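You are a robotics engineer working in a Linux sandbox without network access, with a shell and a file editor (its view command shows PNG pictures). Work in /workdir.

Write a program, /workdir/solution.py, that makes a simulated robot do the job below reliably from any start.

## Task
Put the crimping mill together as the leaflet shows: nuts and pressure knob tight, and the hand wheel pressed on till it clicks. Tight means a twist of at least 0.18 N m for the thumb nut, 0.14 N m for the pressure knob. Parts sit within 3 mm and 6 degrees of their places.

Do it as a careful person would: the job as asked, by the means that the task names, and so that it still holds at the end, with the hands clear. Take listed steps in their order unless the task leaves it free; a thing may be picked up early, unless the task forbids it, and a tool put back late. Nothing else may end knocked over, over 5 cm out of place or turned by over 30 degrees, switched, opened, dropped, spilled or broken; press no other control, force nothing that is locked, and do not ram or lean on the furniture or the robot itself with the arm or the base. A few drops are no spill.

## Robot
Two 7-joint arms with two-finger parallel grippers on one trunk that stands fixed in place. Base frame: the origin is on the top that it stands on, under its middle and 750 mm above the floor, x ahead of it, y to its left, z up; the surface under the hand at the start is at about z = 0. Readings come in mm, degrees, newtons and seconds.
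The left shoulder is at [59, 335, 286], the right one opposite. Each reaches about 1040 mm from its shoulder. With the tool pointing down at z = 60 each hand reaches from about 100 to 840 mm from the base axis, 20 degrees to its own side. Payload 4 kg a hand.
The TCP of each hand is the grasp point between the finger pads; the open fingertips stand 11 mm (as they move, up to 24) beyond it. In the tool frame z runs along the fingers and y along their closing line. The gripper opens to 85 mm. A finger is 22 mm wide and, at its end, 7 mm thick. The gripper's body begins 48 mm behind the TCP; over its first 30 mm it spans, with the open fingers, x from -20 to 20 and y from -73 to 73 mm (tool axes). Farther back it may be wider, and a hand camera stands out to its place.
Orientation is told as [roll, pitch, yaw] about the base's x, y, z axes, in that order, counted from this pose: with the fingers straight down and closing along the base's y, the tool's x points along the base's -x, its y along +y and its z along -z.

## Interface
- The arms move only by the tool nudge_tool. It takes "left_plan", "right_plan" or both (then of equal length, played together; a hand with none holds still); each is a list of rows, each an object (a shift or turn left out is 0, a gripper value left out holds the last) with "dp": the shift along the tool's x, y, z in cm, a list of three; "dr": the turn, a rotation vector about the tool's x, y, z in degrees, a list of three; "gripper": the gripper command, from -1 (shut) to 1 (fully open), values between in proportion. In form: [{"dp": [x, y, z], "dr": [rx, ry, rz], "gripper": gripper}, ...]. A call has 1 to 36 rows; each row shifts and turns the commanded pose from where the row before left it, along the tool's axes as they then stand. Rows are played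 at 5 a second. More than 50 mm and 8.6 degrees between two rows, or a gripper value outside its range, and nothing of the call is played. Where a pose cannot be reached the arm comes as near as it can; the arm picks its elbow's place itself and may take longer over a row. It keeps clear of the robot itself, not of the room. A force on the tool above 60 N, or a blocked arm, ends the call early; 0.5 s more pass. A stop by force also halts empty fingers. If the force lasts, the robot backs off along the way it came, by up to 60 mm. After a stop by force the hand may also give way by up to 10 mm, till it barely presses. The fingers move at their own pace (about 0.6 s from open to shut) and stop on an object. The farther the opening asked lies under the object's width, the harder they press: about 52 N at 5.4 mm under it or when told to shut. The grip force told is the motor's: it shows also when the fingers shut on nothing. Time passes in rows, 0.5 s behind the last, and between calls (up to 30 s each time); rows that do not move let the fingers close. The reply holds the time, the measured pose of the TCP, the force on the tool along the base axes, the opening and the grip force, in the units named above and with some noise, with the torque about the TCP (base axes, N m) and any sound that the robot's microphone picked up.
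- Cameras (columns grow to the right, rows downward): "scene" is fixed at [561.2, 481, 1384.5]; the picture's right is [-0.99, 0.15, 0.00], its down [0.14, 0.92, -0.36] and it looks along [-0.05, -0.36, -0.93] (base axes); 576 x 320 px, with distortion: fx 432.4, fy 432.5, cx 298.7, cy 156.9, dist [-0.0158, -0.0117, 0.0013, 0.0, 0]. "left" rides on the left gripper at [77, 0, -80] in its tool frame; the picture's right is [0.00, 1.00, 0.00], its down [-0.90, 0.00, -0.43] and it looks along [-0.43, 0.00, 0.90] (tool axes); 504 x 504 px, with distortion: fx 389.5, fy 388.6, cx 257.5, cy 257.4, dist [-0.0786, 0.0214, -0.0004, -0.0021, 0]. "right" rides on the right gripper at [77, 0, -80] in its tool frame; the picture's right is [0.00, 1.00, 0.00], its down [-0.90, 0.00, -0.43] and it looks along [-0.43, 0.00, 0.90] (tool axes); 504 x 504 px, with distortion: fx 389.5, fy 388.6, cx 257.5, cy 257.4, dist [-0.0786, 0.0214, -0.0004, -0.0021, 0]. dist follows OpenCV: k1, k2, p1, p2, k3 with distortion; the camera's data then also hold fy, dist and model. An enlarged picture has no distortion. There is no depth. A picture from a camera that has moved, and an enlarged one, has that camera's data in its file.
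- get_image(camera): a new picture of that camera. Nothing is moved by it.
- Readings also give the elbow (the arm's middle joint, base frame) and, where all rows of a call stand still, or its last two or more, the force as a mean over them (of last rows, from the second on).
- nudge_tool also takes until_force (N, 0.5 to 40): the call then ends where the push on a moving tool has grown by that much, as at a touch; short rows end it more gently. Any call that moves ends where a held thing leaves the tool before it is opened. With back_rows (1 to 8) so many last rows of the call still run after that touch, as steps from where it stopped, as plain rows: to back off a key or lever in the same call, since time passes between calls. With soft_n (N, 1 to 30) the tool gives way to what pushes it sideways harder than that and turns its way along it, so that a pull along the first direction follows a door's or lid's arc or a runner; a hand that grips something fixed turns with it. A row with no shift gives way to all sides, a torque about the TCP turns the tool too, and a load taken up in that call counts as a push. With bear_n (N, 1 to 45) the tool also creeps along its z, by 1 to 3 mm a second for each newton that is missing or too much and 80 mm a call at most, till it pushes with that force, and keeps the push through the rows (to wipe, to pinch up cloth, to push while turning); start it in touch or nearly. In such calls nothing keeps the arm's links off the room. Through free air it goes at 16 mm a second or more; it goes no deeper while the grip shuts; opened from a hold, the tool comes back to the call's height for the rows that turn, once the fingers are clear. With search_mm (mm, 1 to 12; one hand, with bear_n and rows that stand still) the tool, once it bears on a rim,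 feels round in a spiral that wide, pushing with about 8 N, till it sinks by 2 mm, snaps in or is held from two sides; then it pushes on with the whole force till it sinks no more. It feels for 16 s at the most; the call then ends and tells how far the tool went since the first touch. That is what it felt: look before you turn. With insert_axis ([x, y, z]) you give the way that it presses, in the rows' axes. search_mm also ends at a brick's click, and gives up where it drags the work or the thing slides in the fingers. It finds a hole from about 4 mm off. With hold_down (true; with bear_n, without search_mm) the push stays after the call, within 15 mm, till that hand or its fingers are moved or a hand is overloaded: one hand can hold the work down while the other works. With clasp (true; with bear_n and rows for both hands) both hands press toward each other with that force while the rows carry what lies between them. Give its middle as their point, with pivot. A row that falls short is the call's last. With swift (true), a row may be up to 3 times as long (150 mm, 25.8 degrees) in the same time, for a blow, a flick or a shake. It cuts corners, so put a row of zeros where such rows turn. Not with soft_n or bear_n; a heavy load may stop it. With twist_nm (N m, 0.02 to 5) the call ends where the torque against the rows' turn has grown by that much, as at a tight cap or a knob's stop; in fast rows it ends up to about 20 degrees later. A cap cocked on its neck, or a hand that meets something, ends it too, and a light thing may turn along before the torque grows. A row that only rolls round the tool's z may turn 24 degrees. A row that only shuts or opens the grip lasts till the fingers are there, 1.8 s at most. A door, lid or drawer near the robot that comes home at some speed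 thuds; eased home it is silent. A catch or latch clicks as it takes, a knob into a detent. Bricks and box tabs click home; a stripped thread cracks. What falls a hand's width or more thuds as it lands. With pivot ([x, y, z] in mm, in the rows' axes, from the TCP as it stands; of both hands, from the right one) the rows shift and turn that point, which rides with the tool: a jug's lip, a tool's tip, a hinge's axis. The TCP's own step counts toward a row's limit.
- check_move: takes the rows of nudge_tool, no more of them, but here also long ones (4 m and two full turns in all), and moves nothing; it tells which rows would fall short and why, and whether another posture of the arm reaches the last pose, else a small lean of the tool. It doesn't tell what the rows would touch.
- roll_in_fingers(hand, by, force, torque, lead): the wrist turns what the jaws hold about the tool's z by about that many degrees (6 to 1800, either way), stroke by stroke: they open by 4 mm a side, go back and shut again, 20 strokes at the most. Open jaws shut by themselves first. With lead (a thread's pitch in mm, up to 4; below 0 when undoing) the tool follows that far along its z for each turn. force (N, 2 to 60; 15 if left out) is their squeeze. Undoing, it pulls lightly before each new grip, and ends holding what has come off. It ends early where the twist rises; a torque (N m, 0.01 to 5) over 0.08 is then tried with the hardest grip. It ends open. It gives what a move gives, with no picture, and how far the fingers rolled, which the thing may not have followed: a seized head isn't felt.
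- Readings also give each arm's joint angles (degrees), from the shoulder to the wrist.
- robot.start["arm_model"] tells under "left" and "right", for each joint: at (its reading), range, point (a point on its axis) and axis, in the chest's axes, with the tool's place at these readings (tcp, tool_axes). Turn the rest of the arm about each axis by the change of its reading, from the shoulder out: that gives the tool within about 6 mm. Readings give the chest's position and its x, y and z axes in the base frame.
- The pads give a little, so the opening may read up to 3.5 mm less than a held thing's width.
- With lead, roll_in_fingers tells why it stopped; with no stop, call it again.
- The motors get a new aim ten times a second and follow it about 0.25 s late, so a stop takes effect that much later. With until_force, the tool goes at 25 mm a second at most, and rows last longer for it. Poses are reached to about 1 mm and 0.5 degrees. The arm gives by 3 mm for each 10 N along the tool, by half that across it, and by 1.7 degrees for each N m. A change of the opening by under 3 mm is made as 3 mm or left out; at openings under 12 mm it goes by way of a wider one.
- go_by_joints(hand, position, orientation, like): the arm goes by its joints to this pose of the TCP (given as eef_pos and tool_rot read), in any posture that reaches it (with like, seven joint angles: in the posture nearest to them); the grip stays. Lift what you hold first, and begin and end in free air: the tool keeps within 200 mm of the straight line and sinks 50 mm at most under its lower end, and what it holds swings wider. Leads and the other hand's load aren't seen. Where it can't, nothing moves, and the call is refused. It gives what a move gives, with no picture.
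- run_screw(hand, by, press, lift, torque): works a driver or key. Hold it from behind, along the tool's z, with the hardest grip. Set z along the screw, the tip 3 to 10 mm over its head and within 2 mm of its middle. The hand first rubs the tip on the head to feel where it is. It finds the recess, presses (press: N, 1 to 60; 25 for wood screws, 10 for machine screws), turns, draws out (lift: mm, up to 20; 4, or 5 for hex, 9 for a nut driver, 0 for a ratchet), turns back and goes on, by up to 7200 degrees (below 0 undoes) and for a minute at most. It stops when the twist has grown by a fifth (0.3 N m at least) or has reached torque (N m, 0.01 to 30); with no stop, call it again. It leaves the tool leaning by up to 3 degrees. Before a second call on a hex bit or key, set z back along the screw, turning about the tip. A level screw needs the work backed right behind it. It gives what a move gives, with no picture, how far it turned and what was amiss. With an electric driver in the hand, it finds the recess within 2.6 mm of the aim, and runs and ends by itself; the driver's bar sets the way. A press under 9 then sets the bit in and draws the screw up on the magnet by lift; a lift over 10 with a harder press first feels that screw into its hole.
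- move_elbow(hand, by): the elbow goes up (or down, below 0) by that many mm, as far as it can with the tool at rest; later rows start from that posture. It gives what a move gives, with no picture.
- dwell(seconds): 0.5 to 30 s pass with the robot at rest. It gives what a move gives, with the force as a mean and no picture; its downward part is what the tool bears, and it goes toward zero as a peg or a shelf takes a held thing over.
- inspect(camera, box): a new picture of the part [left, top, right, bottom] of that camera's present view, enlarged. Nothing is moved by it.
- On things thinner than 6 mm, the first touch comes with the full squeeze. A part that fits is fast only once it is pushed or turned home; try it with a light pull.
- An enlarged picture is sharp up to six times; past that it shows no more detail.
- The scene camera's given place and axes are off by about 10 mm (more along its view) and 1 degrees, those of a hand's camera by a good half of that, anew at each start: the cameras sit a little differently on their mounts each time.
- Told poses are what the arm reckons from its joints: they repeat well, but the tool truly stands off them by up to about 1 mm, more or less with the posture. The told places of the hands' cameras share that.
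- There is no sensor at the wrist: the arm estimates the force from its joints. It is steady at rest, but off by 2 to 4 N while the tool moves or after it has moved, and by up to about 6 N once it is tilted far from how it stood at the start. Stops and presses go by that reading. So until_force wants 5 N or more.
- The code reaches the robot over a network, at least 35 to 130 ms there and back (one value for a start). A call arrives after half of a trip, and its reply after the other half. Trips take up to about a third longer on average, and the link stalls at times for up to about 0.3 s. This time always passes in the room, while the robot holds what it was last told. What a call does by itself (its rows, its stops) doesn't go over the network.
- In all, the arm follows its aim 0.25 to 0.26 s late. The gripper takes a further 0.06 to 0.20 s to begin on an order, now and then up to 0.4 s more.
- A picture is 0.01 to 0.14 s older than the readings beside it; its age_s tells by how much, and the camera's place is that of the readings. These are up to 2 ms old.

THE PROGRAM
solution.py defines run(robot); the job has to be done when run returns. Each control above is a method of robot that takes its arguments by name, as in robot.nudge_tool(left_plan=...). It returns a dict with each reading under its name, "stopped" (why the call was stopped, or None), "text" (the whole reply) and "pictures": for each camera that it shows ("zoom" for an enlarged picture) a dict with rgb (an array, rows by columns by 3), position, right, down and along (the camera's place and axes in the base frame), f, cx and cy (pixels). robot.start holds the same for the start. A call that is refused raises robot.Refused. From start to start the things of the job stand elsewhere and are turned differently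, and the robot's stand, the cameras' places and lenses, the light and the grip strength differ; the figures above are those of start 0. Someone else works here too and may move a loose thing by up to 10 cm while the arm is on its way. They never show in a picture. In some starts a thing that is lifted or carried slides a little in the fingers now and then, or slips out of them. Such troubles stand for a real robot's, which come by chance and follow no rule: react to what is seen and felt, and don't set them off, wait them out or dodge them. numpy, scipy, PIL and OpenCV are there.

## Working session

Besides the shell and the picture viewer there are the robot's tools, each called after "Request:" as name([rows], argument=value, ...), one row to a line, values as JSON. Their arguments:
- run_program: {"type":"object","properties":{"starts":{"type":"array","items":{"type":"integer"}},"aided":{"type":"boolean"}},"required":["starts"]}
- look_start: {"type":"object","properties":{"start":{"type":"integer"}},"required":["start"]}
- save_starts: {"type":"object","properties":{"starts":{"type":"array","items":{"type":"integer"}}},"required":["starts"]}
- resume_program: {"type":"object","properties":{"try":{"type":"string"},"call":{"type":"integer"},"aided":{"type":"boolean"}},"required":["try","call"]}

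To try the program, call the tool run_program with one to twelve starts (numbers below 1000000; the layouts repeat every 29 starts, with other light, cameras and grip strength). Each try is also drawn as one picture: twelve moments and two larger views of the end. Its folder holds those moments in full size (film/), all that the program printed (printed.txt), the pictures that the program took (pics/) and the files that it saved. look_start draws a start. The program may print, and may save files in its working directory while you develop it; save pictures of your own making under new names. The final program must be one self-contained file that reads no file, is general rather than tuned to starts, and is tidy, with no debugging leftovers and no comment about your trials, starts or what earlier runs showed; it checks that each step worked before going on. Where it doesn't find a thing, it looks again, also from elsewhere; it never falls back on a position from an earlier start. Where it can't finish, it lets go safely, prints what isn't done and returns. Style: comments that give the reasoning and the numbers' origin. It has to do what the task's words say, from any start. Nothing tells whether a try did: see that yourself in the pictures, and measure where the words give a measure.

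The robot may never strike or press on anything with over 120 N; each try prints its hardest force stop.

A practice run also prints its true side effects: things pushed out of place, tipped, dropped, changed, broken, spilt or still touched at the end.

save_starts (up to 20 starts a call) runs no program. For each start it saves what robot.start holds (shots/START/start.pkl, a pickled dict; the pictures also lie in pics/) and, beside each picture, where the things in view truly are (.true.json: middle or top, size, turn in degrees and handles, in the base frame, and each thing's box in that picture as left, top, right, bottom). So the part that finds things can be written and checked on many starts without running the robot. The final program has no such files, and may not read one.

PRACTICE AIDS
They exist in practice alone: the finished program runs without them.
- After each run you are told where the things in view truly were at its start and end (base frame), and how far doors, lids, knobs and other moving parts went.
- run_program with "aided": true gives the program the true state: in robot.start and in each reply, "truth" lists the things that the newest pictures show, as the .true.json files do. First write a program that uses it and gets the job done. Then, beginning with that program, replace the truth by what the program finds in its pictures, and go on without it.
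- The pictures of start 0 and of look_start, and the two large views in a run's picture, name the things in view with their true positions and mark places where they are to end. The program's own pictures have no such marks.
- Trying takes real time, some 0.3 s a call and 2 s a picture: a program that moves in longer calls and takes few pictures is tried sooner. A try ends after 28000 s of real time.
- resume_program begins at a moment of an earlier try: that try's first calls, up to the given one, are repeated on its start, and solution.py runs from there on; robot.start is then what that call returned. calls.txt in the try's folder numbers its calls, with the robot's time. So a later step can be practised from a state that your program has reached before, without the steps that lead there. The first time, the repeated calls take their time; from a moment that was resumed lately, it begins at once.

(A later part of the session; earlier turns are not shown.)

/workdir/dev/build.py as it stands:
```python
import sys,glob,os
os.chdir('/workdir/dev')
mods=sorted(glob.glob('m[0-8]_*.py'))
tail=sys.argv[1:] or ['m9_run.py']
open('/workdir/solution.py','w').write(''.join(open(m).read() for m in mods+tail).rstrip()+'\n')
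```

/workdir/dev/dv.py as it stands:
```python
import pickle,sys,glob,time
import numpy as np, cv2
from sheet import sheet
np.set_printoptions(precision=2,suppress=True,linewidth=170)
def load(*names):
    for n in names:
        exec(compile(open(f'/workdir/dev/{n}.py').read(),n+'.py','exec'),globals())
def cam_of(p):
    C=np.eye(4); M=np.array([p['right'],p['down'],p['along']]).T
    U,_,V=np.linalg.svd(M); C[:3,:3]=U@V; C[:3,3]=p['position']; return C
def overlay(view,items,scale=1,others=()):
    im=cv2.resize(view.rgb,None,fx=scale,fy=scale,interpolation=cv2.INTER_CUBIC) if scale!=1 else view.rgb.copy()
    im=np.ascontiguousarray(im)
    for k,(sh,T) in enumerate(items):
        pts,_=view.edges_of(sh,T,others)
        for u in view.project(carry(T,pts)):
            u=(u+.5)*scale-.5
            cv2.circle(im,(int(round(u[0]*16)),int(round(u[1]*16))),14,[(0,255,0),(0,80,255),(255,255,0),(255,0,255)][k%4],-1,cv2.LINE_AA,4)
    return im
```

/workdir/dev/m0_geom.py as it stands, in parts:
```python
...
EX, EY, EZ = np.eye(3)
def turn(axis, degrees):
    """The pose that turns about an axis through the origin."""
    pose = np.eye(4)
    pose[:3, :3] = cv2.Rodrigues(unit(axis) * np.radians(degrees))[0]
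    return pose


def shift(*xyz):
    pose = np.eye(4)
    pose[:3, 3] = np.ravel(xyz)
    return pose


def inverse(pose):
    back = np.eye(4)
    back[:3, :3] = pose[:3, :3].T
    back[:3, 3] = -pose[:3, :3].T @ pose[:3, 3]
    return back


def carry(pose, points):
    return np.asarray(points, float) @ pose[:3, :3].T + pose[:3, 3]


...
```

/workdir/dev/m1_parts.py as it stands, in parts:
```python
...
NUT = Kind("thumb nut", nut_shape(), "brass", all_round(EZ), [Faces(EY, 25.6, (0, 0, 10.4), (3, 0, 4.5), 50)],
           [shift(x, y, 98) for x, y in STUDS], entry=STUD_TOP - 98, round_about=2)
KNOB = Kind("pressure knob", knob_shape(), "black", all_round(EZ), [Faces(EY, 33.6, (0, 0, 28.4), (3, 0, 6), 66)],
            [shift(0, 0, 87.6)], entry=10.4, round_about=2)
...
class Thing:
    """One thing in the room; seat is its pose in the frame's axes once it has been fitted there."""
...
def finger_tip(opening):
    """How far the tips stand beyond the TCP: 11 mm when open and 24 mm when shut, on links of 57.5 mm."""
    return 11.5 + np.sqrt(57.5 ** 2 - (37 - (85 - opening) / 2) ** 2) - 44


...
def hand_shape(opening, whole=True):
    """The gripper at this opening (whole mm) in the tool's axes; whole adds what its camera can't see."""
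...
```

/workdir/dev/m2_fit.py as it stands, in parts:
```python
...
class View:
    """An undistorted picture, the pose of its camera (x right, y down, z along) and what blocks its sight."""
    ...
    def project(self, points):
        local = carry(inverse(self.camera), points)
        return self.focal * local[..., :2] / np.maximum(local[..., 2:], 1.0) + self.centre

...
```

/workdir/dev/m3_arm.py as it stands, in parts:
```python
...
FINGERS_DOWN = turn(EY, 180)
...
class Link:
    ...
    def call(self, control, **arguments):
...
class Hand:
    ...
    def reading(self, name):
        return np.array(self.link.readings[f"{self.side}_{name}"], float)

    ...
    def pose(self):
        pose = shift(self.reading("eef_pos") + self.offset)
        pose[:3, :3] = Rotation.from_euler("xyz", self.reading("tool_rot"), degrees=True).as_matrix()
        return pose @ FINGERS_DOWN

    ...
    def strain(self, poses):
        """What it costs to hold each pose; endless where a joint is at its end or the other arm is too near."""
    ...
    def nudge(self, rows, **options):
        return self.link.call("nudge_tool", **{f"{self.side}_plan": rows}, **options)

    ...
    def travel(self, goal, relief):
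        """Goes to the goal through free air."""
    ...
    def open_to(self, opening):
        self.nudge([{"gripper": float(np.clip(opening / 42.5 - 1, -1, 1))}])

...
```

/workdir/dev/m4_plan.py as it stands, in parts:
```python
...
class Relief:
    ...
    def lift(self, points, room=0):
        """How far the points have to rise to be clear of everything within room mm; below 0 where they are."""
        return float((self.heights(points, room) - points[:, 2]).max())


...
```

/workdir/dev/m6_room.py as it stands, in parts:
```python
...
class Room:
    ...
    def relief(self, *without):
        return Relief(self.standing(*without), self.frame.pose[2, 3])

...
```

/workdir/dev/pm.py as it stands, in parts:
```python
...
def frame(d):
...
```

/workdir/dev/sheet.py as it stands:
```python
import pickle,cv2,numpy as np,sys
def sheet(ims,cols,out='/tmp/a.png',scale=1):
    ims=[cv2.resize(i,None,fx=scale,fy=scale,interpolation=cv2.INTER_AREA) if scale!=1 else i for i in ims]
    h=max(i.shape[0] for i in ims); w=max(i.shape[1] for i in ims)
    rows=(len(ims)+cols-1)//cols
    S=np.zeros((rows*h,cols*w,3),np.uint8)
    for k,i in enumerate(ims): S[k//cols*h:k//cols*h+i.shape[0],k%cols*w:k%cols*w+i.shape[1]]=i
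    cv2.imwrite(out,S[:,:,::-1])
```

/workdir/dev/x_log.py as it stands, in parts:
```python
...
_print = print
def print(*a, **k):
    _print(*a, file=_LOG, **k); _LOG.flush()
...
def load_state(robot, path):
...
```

Request:
resume_program(try="015_start3", call=339)

```text
start 3: the program ran to its end; ended at 513 s after 34 calls; force stops 0; side effects: none; picture: runs/022_start3/film.png
truly, at the start (base frame, mm): mill frame middle [544.0, -120.0, 55.0], turned -112.0 degrees; low bearing middle [591.0, -352.0, 11.0], turned -83.0 degrees; low bearing middle [677.0, -401.0, 11.0], turned 3.0 degrees; middle bearing middle [374.0, -333.0, 14.0], turned -102.0 degrees; middle bearing middle [640.0, -351.0, 19.0], turned -86.0 degrees; top bearing middle [648.0, -520.0, 14.0], turned -4.0 degrees; top bearing middle [568.0, -435.0, 14.0], turned 99.0 degrees; lower roller middle [496.0, -372.0, 25.0], turned 168.0 degrees; upper roller middle [428.0, -369.0, 25.0], turned 168.0 degrees; pressure bar middle [490.0, 147.0, 18.0], turned 89.0 degrees; top yoke middle [415.0, 149.0, 18.0], turned 89.0 degrees; feed table middle [565.0, 141.0, 25.0], turned 89.0 degrees; delivery table middle [633.0, 140.0, 25.0], turned 89.0 degrees; paper guide middle [697.0, -446.0, 10.0], turned -31.0 degrees; paper guide middle [471.0, -267.0, 15.0], turned -165.0 degrees; thumb nut middle [625.0, 302.0, 13.0], turned -153.0 degrees
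truly, at the end (base frame, mm): mill frame middle [535.0, -143.0, 55.0], turned -112.0 degrees; low bearing middle [557.0, -87.0, 28.0], turned -112.0 degrees; low bearing middle [513.0, -199.0, 28.0], turned 68.0 degrees; middle bearing middle [557.0, -87.0, 48.0], turned 68.0 degrees; middle bearing middle [513.0, -199.0, 48.0], turned -112.0 degrees; top bearing middle [512.0, -199.0, 71.0], turned -112.0 degrees; top bearing middle [557.0, -87.0, 71.0], turned 68.0 degrees; lower roller middle [532.0, -149.0, 34.0], turned -22.0 degrees; upper roller middle [537.0, -139.0, 61.0], turned -22.0 degrees; pressure bar middle [535.0, -143.0, 84.0], turned 68.0 degrees; top yoke middle [535.0, -142.0, 94.0], turned 68.0 degrees; feed table middle [487.0, -124.0, 26.0], turned -112.0 degrees; delivery table middle [583.0, -162.0, 26.0], turned -112.0 degrees; paper guide middle [476.0, -145.0, 51.0], turned 68.0 degrees; paper guide middle [493.0, -100.0, 51.0], turned -112.0 degrees; thumb nut middle [625.0, 302.0, 13.0], turned -153.0 degrees
right 6.959122044435469 28.109530058843923 31.411162421739046 0.53125
touch [85.2  0.3 34.1] F [ 2.  1. -1.] b [-542.8 -519.   345.5] [-1. -1. -1.]  
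brace [85.   0.7 33.5] F [ 2. -0. -1.] b [-92.2   0.1  76.6] [-5. -1.  1.]  
push [84.7  0.7 33.9] F [10.  0. -1.] b [-91.9   0.5  76.6] [-10.  -2.   2.] [] []
push [84.3  0.7 33.1] F [18. -1.  1.] b [-91.7   0.4  76.7] [-14.  -2.   3.] [] []
push [83.3  0.2 33.2] F [23. -1.  3.] b [-91.6   0.7  76.9] [-20.  -4.   3.] ['heard: snap'] ['heard']
push [83.   0.4 33.1] F [31. -3.  6.] b [-91.5   0.8  76.9] [-25.  -5.   4.] [] []
push [82.6  0.9 32.9] F [31. -5.  8.] b [-91.3   1.   77. ] [-31.  -7.   4.] [] []
push [81.   0.8 32.6] F [33. -7.  9.] b [-91.2   1.1  77.3] [-31.  -6.   4.] [] []
push [81.2  0.6 32.9] F [ 2.  1. -0.] b [-91.1   1.2  77.5] [-2. -1. -0.] ['stops so far: 1', 'stopped in row 3 (left hand): the arm was blocked; the commanded pose is now the measured one'] ['stops so far']
back [89.2  0.2 34. ] F [-16.   1.  -2.] b [-108.1    1.1   78. ] [-0. -1.  0.] ['stops so far: 1'] ['stops so far']
back [110.    1.2  34. ] F [-10.  -1.  -4.] b [-125.3    1.2   79. ] [-0.  0. -0.] ['stops so far: 1'] ['stops so far']
```

```bash
cd /workdir/dev
grep -n "^   #" ../runs/022_start3/log.txt | tail -18 | cut -c1-150; tail -18 ../runs/022_start3/calls.txt | tr '\n' ';'
```

```text
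13:   #353 t=477.8 real=1.6 nudge_ r n=2  p=[513.5, -221.1, 52.6] r=[30.3, -8.9, 62.5] F=[1.2, -0.2, 0.5] M=[-0.07, 0.2, 0.0] w=42.8 g=50.6  
16:   #356 t=480.8 real=6.9 nudge_ r n=10 {'until_force': 6} p=[520.2, -205.2, 53.1] r=[30.3, -8.9, 62.5] F=[0.0, -1.7, -1.2] M=[0.19, 0.15, -0.08] w=
17:   #357 t=482.4 real=6.1 nudge_ l n=1  p=[270.9, 581.4, 345.2] r=[-0.1, 0.0, -130.0] F=[-0.1, 1.1, -0.5] M=[-0.2, -0.12, 0.13] w=0.0 g=40.9  
18:   #358 t=488.7 real=25.9 nudge_ l n=28  p=[588.0, -11.5, 76.0] r=[-0.1, -4.8, -112.2] F=[-0.7, 2.0, 0.7] M=[-0.22, -0.06, 0.01] w=0.0 g=40.6  
19:   #359 t=491.3 real=12.1 nudge_ l n=10 {'until_force': 5} p=[579.1, -33.1, 76.3] r=[-0.2, -4.5, -112.2] F=[0.9, 4.8, 1.0] M=[-0.12, -0.05, 0.12] w
20:   #360 t=492.5 real=8.8 nudge_ l n=3  p=[579.3, -33.5, 76.3] r=[-0.2, -4.2, -112.0] F=[1.9, 9.7, 2.4] M=[-0.07, -0.04, 0.11] w=0.0 g=40.9  
21:   #361 t=493.7 real=9.7 nudge_ l n=3  p=[579.2, -33.6, 76.4] r=[-0.2, -3.8, -111.7] F=[3.7, 13.8, 3.0] M=[0.15, -0.25, 0.05] w=0.0 g=41.1  
22:   #362 t=494.9 real=10.6 nudge_ l n=3  p=[579.4, -33.8, 76.6] r=[-0.3, -3.6, -111.8] F=[4.1, 19.6, 3.4] M=[0.04, -0.08, 0.0] w=0.0 g=41.2  ['heard
23:   #363 t=496.1 real=8.7 nudge_ l n=3  p=[579.5, -34.0, 76.6] r=[-0.3, -3.2, -111.6] F=[4.9, 24.6, 3.9] M=[0.18, 0.01, 0.0] w=0.0 g=41.3  
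24:   #364 t=497.2 real=8.1 nudge_ l n=3  p=[579.6, -34.2, 76.7] r=[-0.4, -2.8, -111.5] F=[5.1, 31.2, 4.5] M=[0.33, -0.03, -0.03] w=0.0 g=40.7  
25:   #365 t=498.4 real=8.8 nudge_ l n=3  p=[579.6, -34.4, 77.0] r=[-0.3, -2.0, -111.7] F=[6.4, 31.1, 4.4] M=[0.41, -0.02, 0.12] w=0.0 g=40.7  
26:   #366 t=500.1 real=10.0 nudge_ l n=3  p=[579.7, -34.5, 77.2] r=[-0.3, -1.1, -112.0] F=[-0.3, 2.2, -0.1] M=[-0.23, -0.06, -0.08] w=0.0 g=41.0 stop
27:   #367 t=501.3 real=7.4 nudge_ l n=3  p=[586.1, -18.7, 77.7] r=[-0.3, -1.2, -112.0] F=[-0.4, 0.4, 0.4] M=[-0.07, -0.13, 0.23] w=0.0 g=41.1  ['stop
28:   #368 t=502.5 real=5.9 nudge_ l n=3  p=[592.7, -2.9, 78.7] r=[-0.3, -1.2, -112.0] F=[0.2, 0.3, -0.1] M=[-0.06, 0.04, 0.11] w=0.0 g=40.9  ['stops 
29:   #369 t=503.4 real=4.8 nudge_ l n=2  p=[598.5, 11.3, 79.1] r=[-0.3, -1.2, -112.0] F=[-0.3, 1.7, 0.1] M=[-0.3, -0.08, 0.13] w=0.0 g=40.9  ['stops 
30:   #370 t=509.7 real=33.4 nudge_ l n=28  p=[269.2, 581.4, 345.9] r=[0.2, 0.1, -130.2] F=[0.3, 0.8, -0.3] M=[-0.07, -0.02, 0.16] w=0.0 g=41.2  ['sto
31:   #371 t=511.1 real=3.9 nudge_ r n=1  p=[512.6, -227.4, 53.4] r=[30.2, -6.2, 64.5] F=[-1.1, 0.8, -1.9] M=[0.16, 0.11, -0.06] w=60.5 g=0.0  ['stops
32:   #372 t=512.5 real=1.3 nudge_ r n=4  p=[536.5, -250.9, 105.2] r=[30.4, -5.6, 64.5] F=[0.0, -0.6, 1.0] M=[0.22, -0.13, -0.08] w=60.5 g=0.0  ['stop
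356 480.8 s nudge_tool;357 482.4 s nudge_tool;358 488.7 s nudge_tool;359 491.3 s nudge_tool;360 492.5 s nudge_tool;361 493.7 s nudge_tool;362 494.9 s nudge_tool;363 496.1 s nudge_tool;364 497.2 s nudge_tool;365 498.4 s nudge_tool;366 500.1 s nudge_tool;367 501.3 s nudge_tool;368 502.5 s nudge_tool;369 503.4 s nudge_tool;370 509.7 s nudge_tool;371 511.1 s nudge_tool;372 512.5 s nudge_tool;373 512.6 s inspect;
```

```bash
cd /workdir/dev; cat > x_exp.py <<'EOF'
def run(robot):
    job = load_state(robot, "/workdir/runs/015_start3/state_339.pkl")
    for h in job.hands: h.aim = h.pose
    try:
        b, h = job.hands
        F = job.frame.pose
        def tell(tag, r=None):
            _print(tag, r.get("time_s"), carry(inverse(F), h.pose[:3, 3]).round(1), "F", (F[:3, :3].T @ h.reading("wrist_force")).round(0), "b", carry(inverse(F), b.pose[:3, 3]).round(1), (F[:3, :3].T @ b.reading("wrist_force")).round(0),
                   [l[:250] for l in r["text"].split("\n") if not l.startswith(("left", "right", "chest", "time_s"))] if r else "", repr(r.get("heard")))
        for n in (12, 24, 36, 45):
            r = job.link.call("nudge_tool", left_plan=[{}] * 10, right_plan=[{}] * 10, bear_n=n, clasp=True); tell(n, r)
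        r = job.link.call("nudge_tool", left_plan=[{}] * 10, right_plan=[{}] * 10, bear_n=1, clasp=True); tell(1, r)
        r = job.link.call("nudge_tool", left_plan=[{}] * 3, right_plan=[{}] * 3); tell("rest", r)
    except Exception:
        print(traceback.format_exc()); _print(traceback.format_exc()[-600:])
EOF
python3 build.py x_log.py x_exp.py
```

```text
(no output)
```

Request:
resume_program(try="022_start3", call=359)

```text
start 3: the program ran to its end; ended at 507 s after 6 calls; force stops 0; side effects: mill upper is still touched; mill wheel is still touched; picture: runs/023_start3/film.png
truly, at the start (base frame, mm): mill frame middle [544.0, -120.0, 55.0], turned -112.0 degrees; low bearing middle [591.0, -352.0, 11.0], turned -83.0 degrees; low bearing middle [677.0, -401.0, 11.0], turned 3.0 degrees; middle bearing middle [374.0, -333.0, 14.0], turned -102.0 degrees; middle bearing middle [640.0, -351.0, 19.0], turned -86.0 degrees; top bearing middle [648.0, -520.0, 14.0], turned -4.0 degrees; top bearing middle [568.0, -435.0, 14.0], turned 99.0 degrees; lower roller middle [496.0, -372.0, 25.0], turned 168.0 degrees; upper roller middle [428.0, -369.0, 25.0], turned 168.0 degrees; pressure bar middle [490.0, 147.0, 18.0], turned 89.0 degrees; top yoke middle [415.0, 149.0, 18.0], turned 89.0 degrees; feed table middle [565.0, 141.0, 25.0], turned 89.0 degrees; delivery table middle [633.0, 140.0, 25.0], turned 89.0 degrees; paper guide middle [697.0, -446.0, 10.0], turned -31.0 degrees; paper guide middle [471.0, -267.0, 15.0], turned -165.0 degrees; thumb nut middle [625.0, 302.0, 13.0], turned -153.0 degrees
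truly, at the end (base frame, mm): mill frame middle [546.0, -120.0, 55.0], turned -112.0 degrees; low bearing middle [567.0, -64.0, 28.0], turned -111.0 degrees; middle bearing middle [524.0, -176.0, 48.0], turned -111.0 degrees; top bearing middle [523.0, -176.0, 70.0], turned -112.0 degrees; lower roller middle [545.0, -122.0, 34.0], turned -21.0 degrees; upper roller middle [548.0, -116.0, 61.0], turned -22.0 degrees; pressure bar middle [546.0, -120.0, 83.0], turned 69.0 degrees; top yoke middle [546.0, -119.0, 94.0], turned 68.0 degrees; feed table middle [497.0, -101.0, 26.0], turned -112.0 degrees; delivery table middle [594.0, -139.0, 26.0], turned -112.0 degrees; paper guide middle [486.0, -122.0, 51.0], turned 68.0 degrees; thumb nut middle [625.0, 302.0, 13.0], turned -153.0 degrees; thumb nut middle [523.0, 358.0, 8.0], turned -52.0 degrees; pressure knob middle [572.0, 316.0, 23.0], turned -19.0 degrees; hand wheel middle [513.0, -206.0, 34.0], turned 159.0 degrees; roller tray middle [535.0, -405.0, 15.0], turned 78.0 degrees
12 493.9 [87.6 11.2 53.7] F [13.  1. -0.] b [-92.4   0.5  76.7] [-11.  -2.   2.] [] None
24 496.5 [85.9 11.3 53.3] F [25. -2.  1.] b [-92.    1.5  76.2] [-23.  -6.   6.] ['heard: snap'] 'snap'
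36 499.6 [83.7 11.2 53. ] F [ 3. -0.  0.] b [-91.2   3.4  75.1] [-2. -1.  1.] ['stops so far: 1', 'stopped in row 10 (left hand): the arm was blocked; the commanded pose is now the measured one'] None
45 502.7 [82.2 14.7 52.7] F [-0. -0.  1.] b [-90.9   6.9  73.4] [-1. -1.  1.] ['stops so far: 2', 'stopped in row 10 (left hand): the arm was blocked (hand on something outside); the commanded pose is now the measured one'] None
1 505.3 [82.2 14.6 52.5] F [-1. -0. -0.] b [-90.8   7.5  73. ] [-3. -2.  1.] ['stops so far: 2'] None
rest 506.5 [82.2 14.6 52.5] F [-1. -0. -0.] b [-90.8   7.5  73. ] [-3. -2.  1.] ['stops so far: 2'] None
```

```bash
cd /workdir/dev
cat > x_exp.py <<'EOF'
def run(robot):
    job = load_state(robot, "/workdir/runs/015_start3/state_339.pkl")
    for h in job.hands: h.aim = h.pose
    try:
        b, h = job.hands
        F = job.frame.pose
        job.scenery += [Thing(kind, job.frame.pose @ seat) for kind in (NUT, KNOB) for seat in kind.seats]
        def tell(tag, r):
            _print(tag, r.get("time_s"), carry(inverse(F), h.pose[:3, 3]).round(1), "F", (F[:3, :3].T @ h.reading("wrist_force")).round(0), "b", carry(inverse(F), b.pose[:3, 3]).round(1), (F[:3, :3].T @ b.reading("wrist_force")).round(0),
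                   [l[:250] for l in r["text"].split("\n") if not l.startswith(("left", "right", "chest", "time_s"))] if r else "", repr(r.get("heard")))
        opts = []
        for lean, flip in itertools.product((10,), (0, 180)):
            P = F @ shift(-55, -12, 101) @ turn(EY, -lean) @ shift(0, 0, finger_tip(0)) @ FINGERS_DOWN @ turn(EZ, flip)
            opts.append((float(b.strain(P)) + max(0, job.relief().lift(carry(P, hand_shape(0).skin))), P)); _print(opts[-1][0], P[:3, 0])
        P = min(opts, key=lambda o: o[0])[1]
        b.open_to(6)
        b.travel(P @ shift(0, 0, -4), job.relief())
        tell("hold", b.nudge([{}] * 12, bear_n=28, hold_down=True))
        for k in range(7):
            r = h.nudge([{"dp": (h.aim[:3, :3].T @ -F[:3, 0] * 0.4).tolist()}, {}, {}]); tell("push", r)
            if r["stopped"]: break
        for k in range(8):
            f = h.reading("wrist_force") @ F[:3, 0]
            if f < 3: break
            tell("back", h.nudge([{"dp": (h.aim[:3, :3].T @ F[:3, 0] * 0.06 * f).tolist()}, {}, {}]))
        tell("open", h.nudge([{"gripper": 0.4}]))
        tell("up", b.nudge([{"dp": [0, 0, -1.5]}] * 3))
    except Exception:
        print(traceback.format_exc()); _print(traceback.format_exc()[-600:])
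EOF
python3 build.py x_log.py x_exp.py
```

```text
(no output)
```

Request:
resume_program(try="022_start3", call=356)

```text
start 3: the program ran to its end; ended at 505 s after 14 calls; force stops 0; side effects: none; picture: runs/024_start3/film.png
truly, at the start (base frame, mm): mill frame middle [544.0, -120.0, 55.0], turned -112.0 degrees; low bearing middle [591.0, -352.0, 11.0], turned -83.0 degrees; low bearing middle [677.0, -401.0, 11.0], turned 3.0 degrees; middle bearing middle [374.0, -333.0, 14.0], turned -102.0 degrees; middle bearing middle [640.0, -351.0, 19.0], turned -86.0 degrees; top bearing middle [648.0, -520.0, 14.0], turned -4.0 degrees; top bearing middle [568.0, -435.0, 14.0], turned 99.0 degrees; lower roller middle [496.0, -372.0, 25.0], turned 168.0 degrees; upper roller middle [428.0, -369.0, 25.0], turned 168.0 degrees; pressure bar middle [490.0, 147.0, 18.0], turned 89.0 degrees; top yoke middle [415.0, 149.0, 18.0], turned 89.0 degrees; feed table middle [565.0, 141.0, 25.0], turned 89.0 degrees; delivery table middle [633.0, 140.0, 25.0], turned 89.0 degrees; paper guide middle [697.0, -446.0, 10.0], turned -31.0 degrees; paper guide middle [471.0, -267.0, 15.0], turned -165.0 degrees; thumb nut middle [625.0, 302.0, 13.0], turned -153.0 degrees
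truly, at the end (base frame, mm): mill frame middle [544.0, -120.0, 55.0], turned -112.0 degrees; middle bearing middle [521.0, -176.0, 48.0], turned -112.0 degrees; top bearing middle [521.0, -175.0, 71.0], turned -113.0 degrees; lower roller middle [543.0, -122.0, 34.0], turned -22.0 degrees; upper roller middle [547.0, -113.0, 61.0], turned -23.0 degrees; pressure bar middle [545.0, -120.0, 84.0], turned 67.0 degrees; top yoke middle [544.0, -120.0, 94.0], turned 68.0 degrees; feed table middle [496.0, -100.0, 26.0], turned -112.0 degrees; delivery table middle [592.0, -140.0, 26.0], turned -113.0 degrees; paper guide middle [485.0, -121.0, 51.0], turned 67.0 degrees; paper guide middle [503.0, -77.0, 51.0], turned -112.0 degrees; thumb nut middle [625.0, 302.0, 13.0], turned -153.0 degrees; thumb nut middle [523.0, 358.0, 8.0], turned -52.0 degrees; pressure knob middle [572.0, 316.0, 23.0], turned -19.0 degrees; hand wheel middle [509.0, -205.0, 34.0], turned 158.0 degrees; roller tray middle [535.0, -405.0, 15.0], turned 78.0 degrees
0.0 [ 0.38  0.91 -0.17]
0.0 [-0.38 -0.91  0.17]
hold 492.0 [88.2 11.4 53.3] F [ 2.  1. -1.] b [-58.4  -9.4 122.9] [-7. -8. 27.] [] None
push 493.2 [87.8 11.7 52.9] F [8. 1. 0.] b [-58.4  -9.4 122.9] [-7. -8. 27.] [] None
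push 494.4 [87.4 11.7 52.9] F [13.  1.  1.] b [-58.4  -9.4 122.9] [-7. -8. 27.] [] None
push 495.6 [86.8 11.7 52.9] F [17.  1.  1.] b [-58.4  -9.4 122.9] [-7. -8. 27.] [] None
push 496.7 [85.6 11.4 52.7] F [23. -1.  2.] b [-58.4  -9.4 122.9] [-7. -8. 27.] ['heard: snap'] 'snap'
push 497.9 [85.2 11.7 52.6] F [29. -2.  4.] b [-58.4  -9.4 122.9] [-7. -8. 27.] [] None
push 499.1 [84.7 12.  52.6] F [30. -5.  5.] b [-58.5  -9.4 122.9] [-7. -8. 26.] [] None
push 500.3 [83.8 12.  52.4] F [31. -5.  8.] b [-58.5  -9.4 122.9] [-7. -8. 27.] [] None
back 501.5 [84.2 11.  52.6] F [ 8.  0. -0.] b [-58.5  -9.4 122.9] [-7. -8. 27.] [] None
back 502.6 [84.4 11.1 52.6] F [ 1.  0. -2.] b [-58.5  -9.4 122.9] [-7. -8. 27.] [] None
open 503.9 [83.3 11.2 53.8] F [-2.  1. -0.] b [-58.5  -9.4 122.9] [-7. -8. 27.] [] None
up 505.1 [83.4 11.2 53.5] F [-2.  1.  0.] b [-63.7 -11.8 149.5] [-1. -0. -0.] [] None
```

```bash
cd /workdir/dev
cat > t.py <<'EOF'
import dv; from dv import *
dv.load('m0_geom','m1_parts','m2_fit'); from dv import *
import json
ims=[]
for s in (0,1,4,7,15,16,19,24,26):
    st=pickle.load(open(f'/workdir/shots/{s}/start.pkl','rb')); p=st['pictures']['scene']
    v=View(p['rgb'],p['f'],(p['cx'],p['cy']),cam_of(p))
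    X,Y=np.mgrid[1000:-100:-3,850:-850:-3]
    uv=v.project(np.stack([X,Y,0*X],-1)).astype(np.float32)
    ims.append(cv2.remap(p['rgb'],uv,None,cv2.INTER_CUBIC))
sheet(ims,3)
lo=[];
for s in range(29):
    T=json.load(open(f'/workdir/shots/{s}/pics/000_scene.true.json'))['things']
    f=np.array(T[0]['centre']); P=np.array([t['centre'] for t in T[1:]])
    y=[t for t in T if t['name']=='top yoke']; u=[t for t in T if t['name']=='upper roller']
    print(s,T[0]['name'][:6],f[:2],P.min(0)[:2],P.max(0)[:2],round(np.linalg.norm(P-f,axis=1).min()),round(np.linalg.norm(P-f,axis=1).max()), np.round(pickle.load(open(f'/workdir/shots/{s}/start.pkl','rb'))['pictures']['scene']['position']))
EOF
python3 t.py
```

```text
0 mill f [434. -98.] [ 179. -332.] [880. 329.] 176 500 [ 561.  481. 1384.]
1 mill f [445. -24.] [ 364. -480.] [597. 288.] 237 482 [ 878.   24. 1438.]
2 mill f [477. -14.] [ 207. -342.] [794. 327.] 229 459 [ 610.  187. 1099.]
3 mill f [ 544. -120.] [ 374. -520.] [697. 302.] 169 432 [ 895.  -72. 1072.]
4 mill f [434. -94.] [ 201. -332.] [857. 339.] 214 462 [ 599.  178. 1105.]
5 mill f [556.   2.] [ 415. -382.] [663. 353.] 179 388 [ 796.  -63. 1108.]
6 mill f [ 582. -204.] [ 417. -611.] [692. 259.] 200 474 [ 838. -316. 1065.]
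7 mill f [432.   0.] [ 204. -258.] [831. 374.] 205 422 [1083. -388.  712.]
8 mill f [512.  21.] [ 407. -370.] [652. 346.] 215 410 [ 872. -147. 1023.]
9 mill f [ 487. -171.] [ 428. -597.] [687. 196.] 253 460 [ 882. -210. 1064.]
10 mill f [499.  21.] [ 423. -396.] [694. 453.] 226 447 [ 970. -110. 1053.]
11 mill f [465. -53.] [ 200. -339.] [789. 233.] 192 410 [ 618.  506. 1357.]
12 mill f [478. -23.] [ 178. -348.] [767. 296.] 176 404 [ 690.  386. 1405.]
13 mill f [530.  -2.] [ 383. -408.] [680. 344.] 181 420 [ 857.   60. 1093.]
14 mill f [ 515. -215.] [ 422. -651.] [700. 195.] 225 472 [ 814.   38. 1112.]
15 mill f [494.  24.] [ 122. -336.] [776. 373.] 221 447 [ 724.  -63. 1114.]
16 mill f [468. -10.] [ 186. -347.] [815. 325.] 194 443 [ 651.   79. 1093.]
17 mill f [382. -23.] [ 213. -261.] [831. 422.] 192 484 [1153. -423.  706.]
18 mill f [ 526. -159.] [ 423. -551.] [700. 212.] 145 431 [ 796.   85. 1060.]
19 mill f [462. -63.] [ 201. -341.] [819. 215.] 153 403 [1009. -150.  930.]
20 mill f [533. -31.] [ 184. -343.] [839. 340.] 132 458 [ 736.   22. 1105.]
21 mill f [460. -86.] [ 176. -348.] [813. 312.] 225 468 [ 659.  257. 1080.]
22 mill f [502. -85.] [ 367. -537.] [667. 289.] 216 477 [ 860. -164. 1073.]
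23 mill f [582. -20.] [ 412. -438.] [678. 402.] 206 427 [1190. -568.  629.]
24 mill f [436.  57.] [ 152. -309.] [830. 378.] 199 460 [ 838.  -15. 1072.]
25 mill f [493. -50.] [ 366. -497.] [657. 407.] 184 460 [1086. -510.  799.]
26 mill f [437. -33.] [  22. -369.] [796. 262.] 199 471 [ 553.  505. 1409.]
27 mill f [409. -66.] [ 190. -313.] [811. 311.] 198 474 [1100. -118.  975.]
28 mill f [ 490. -129.] [ 409. -452.] [700. 329.] 170 497 [ 863. -328. 1074.]
```

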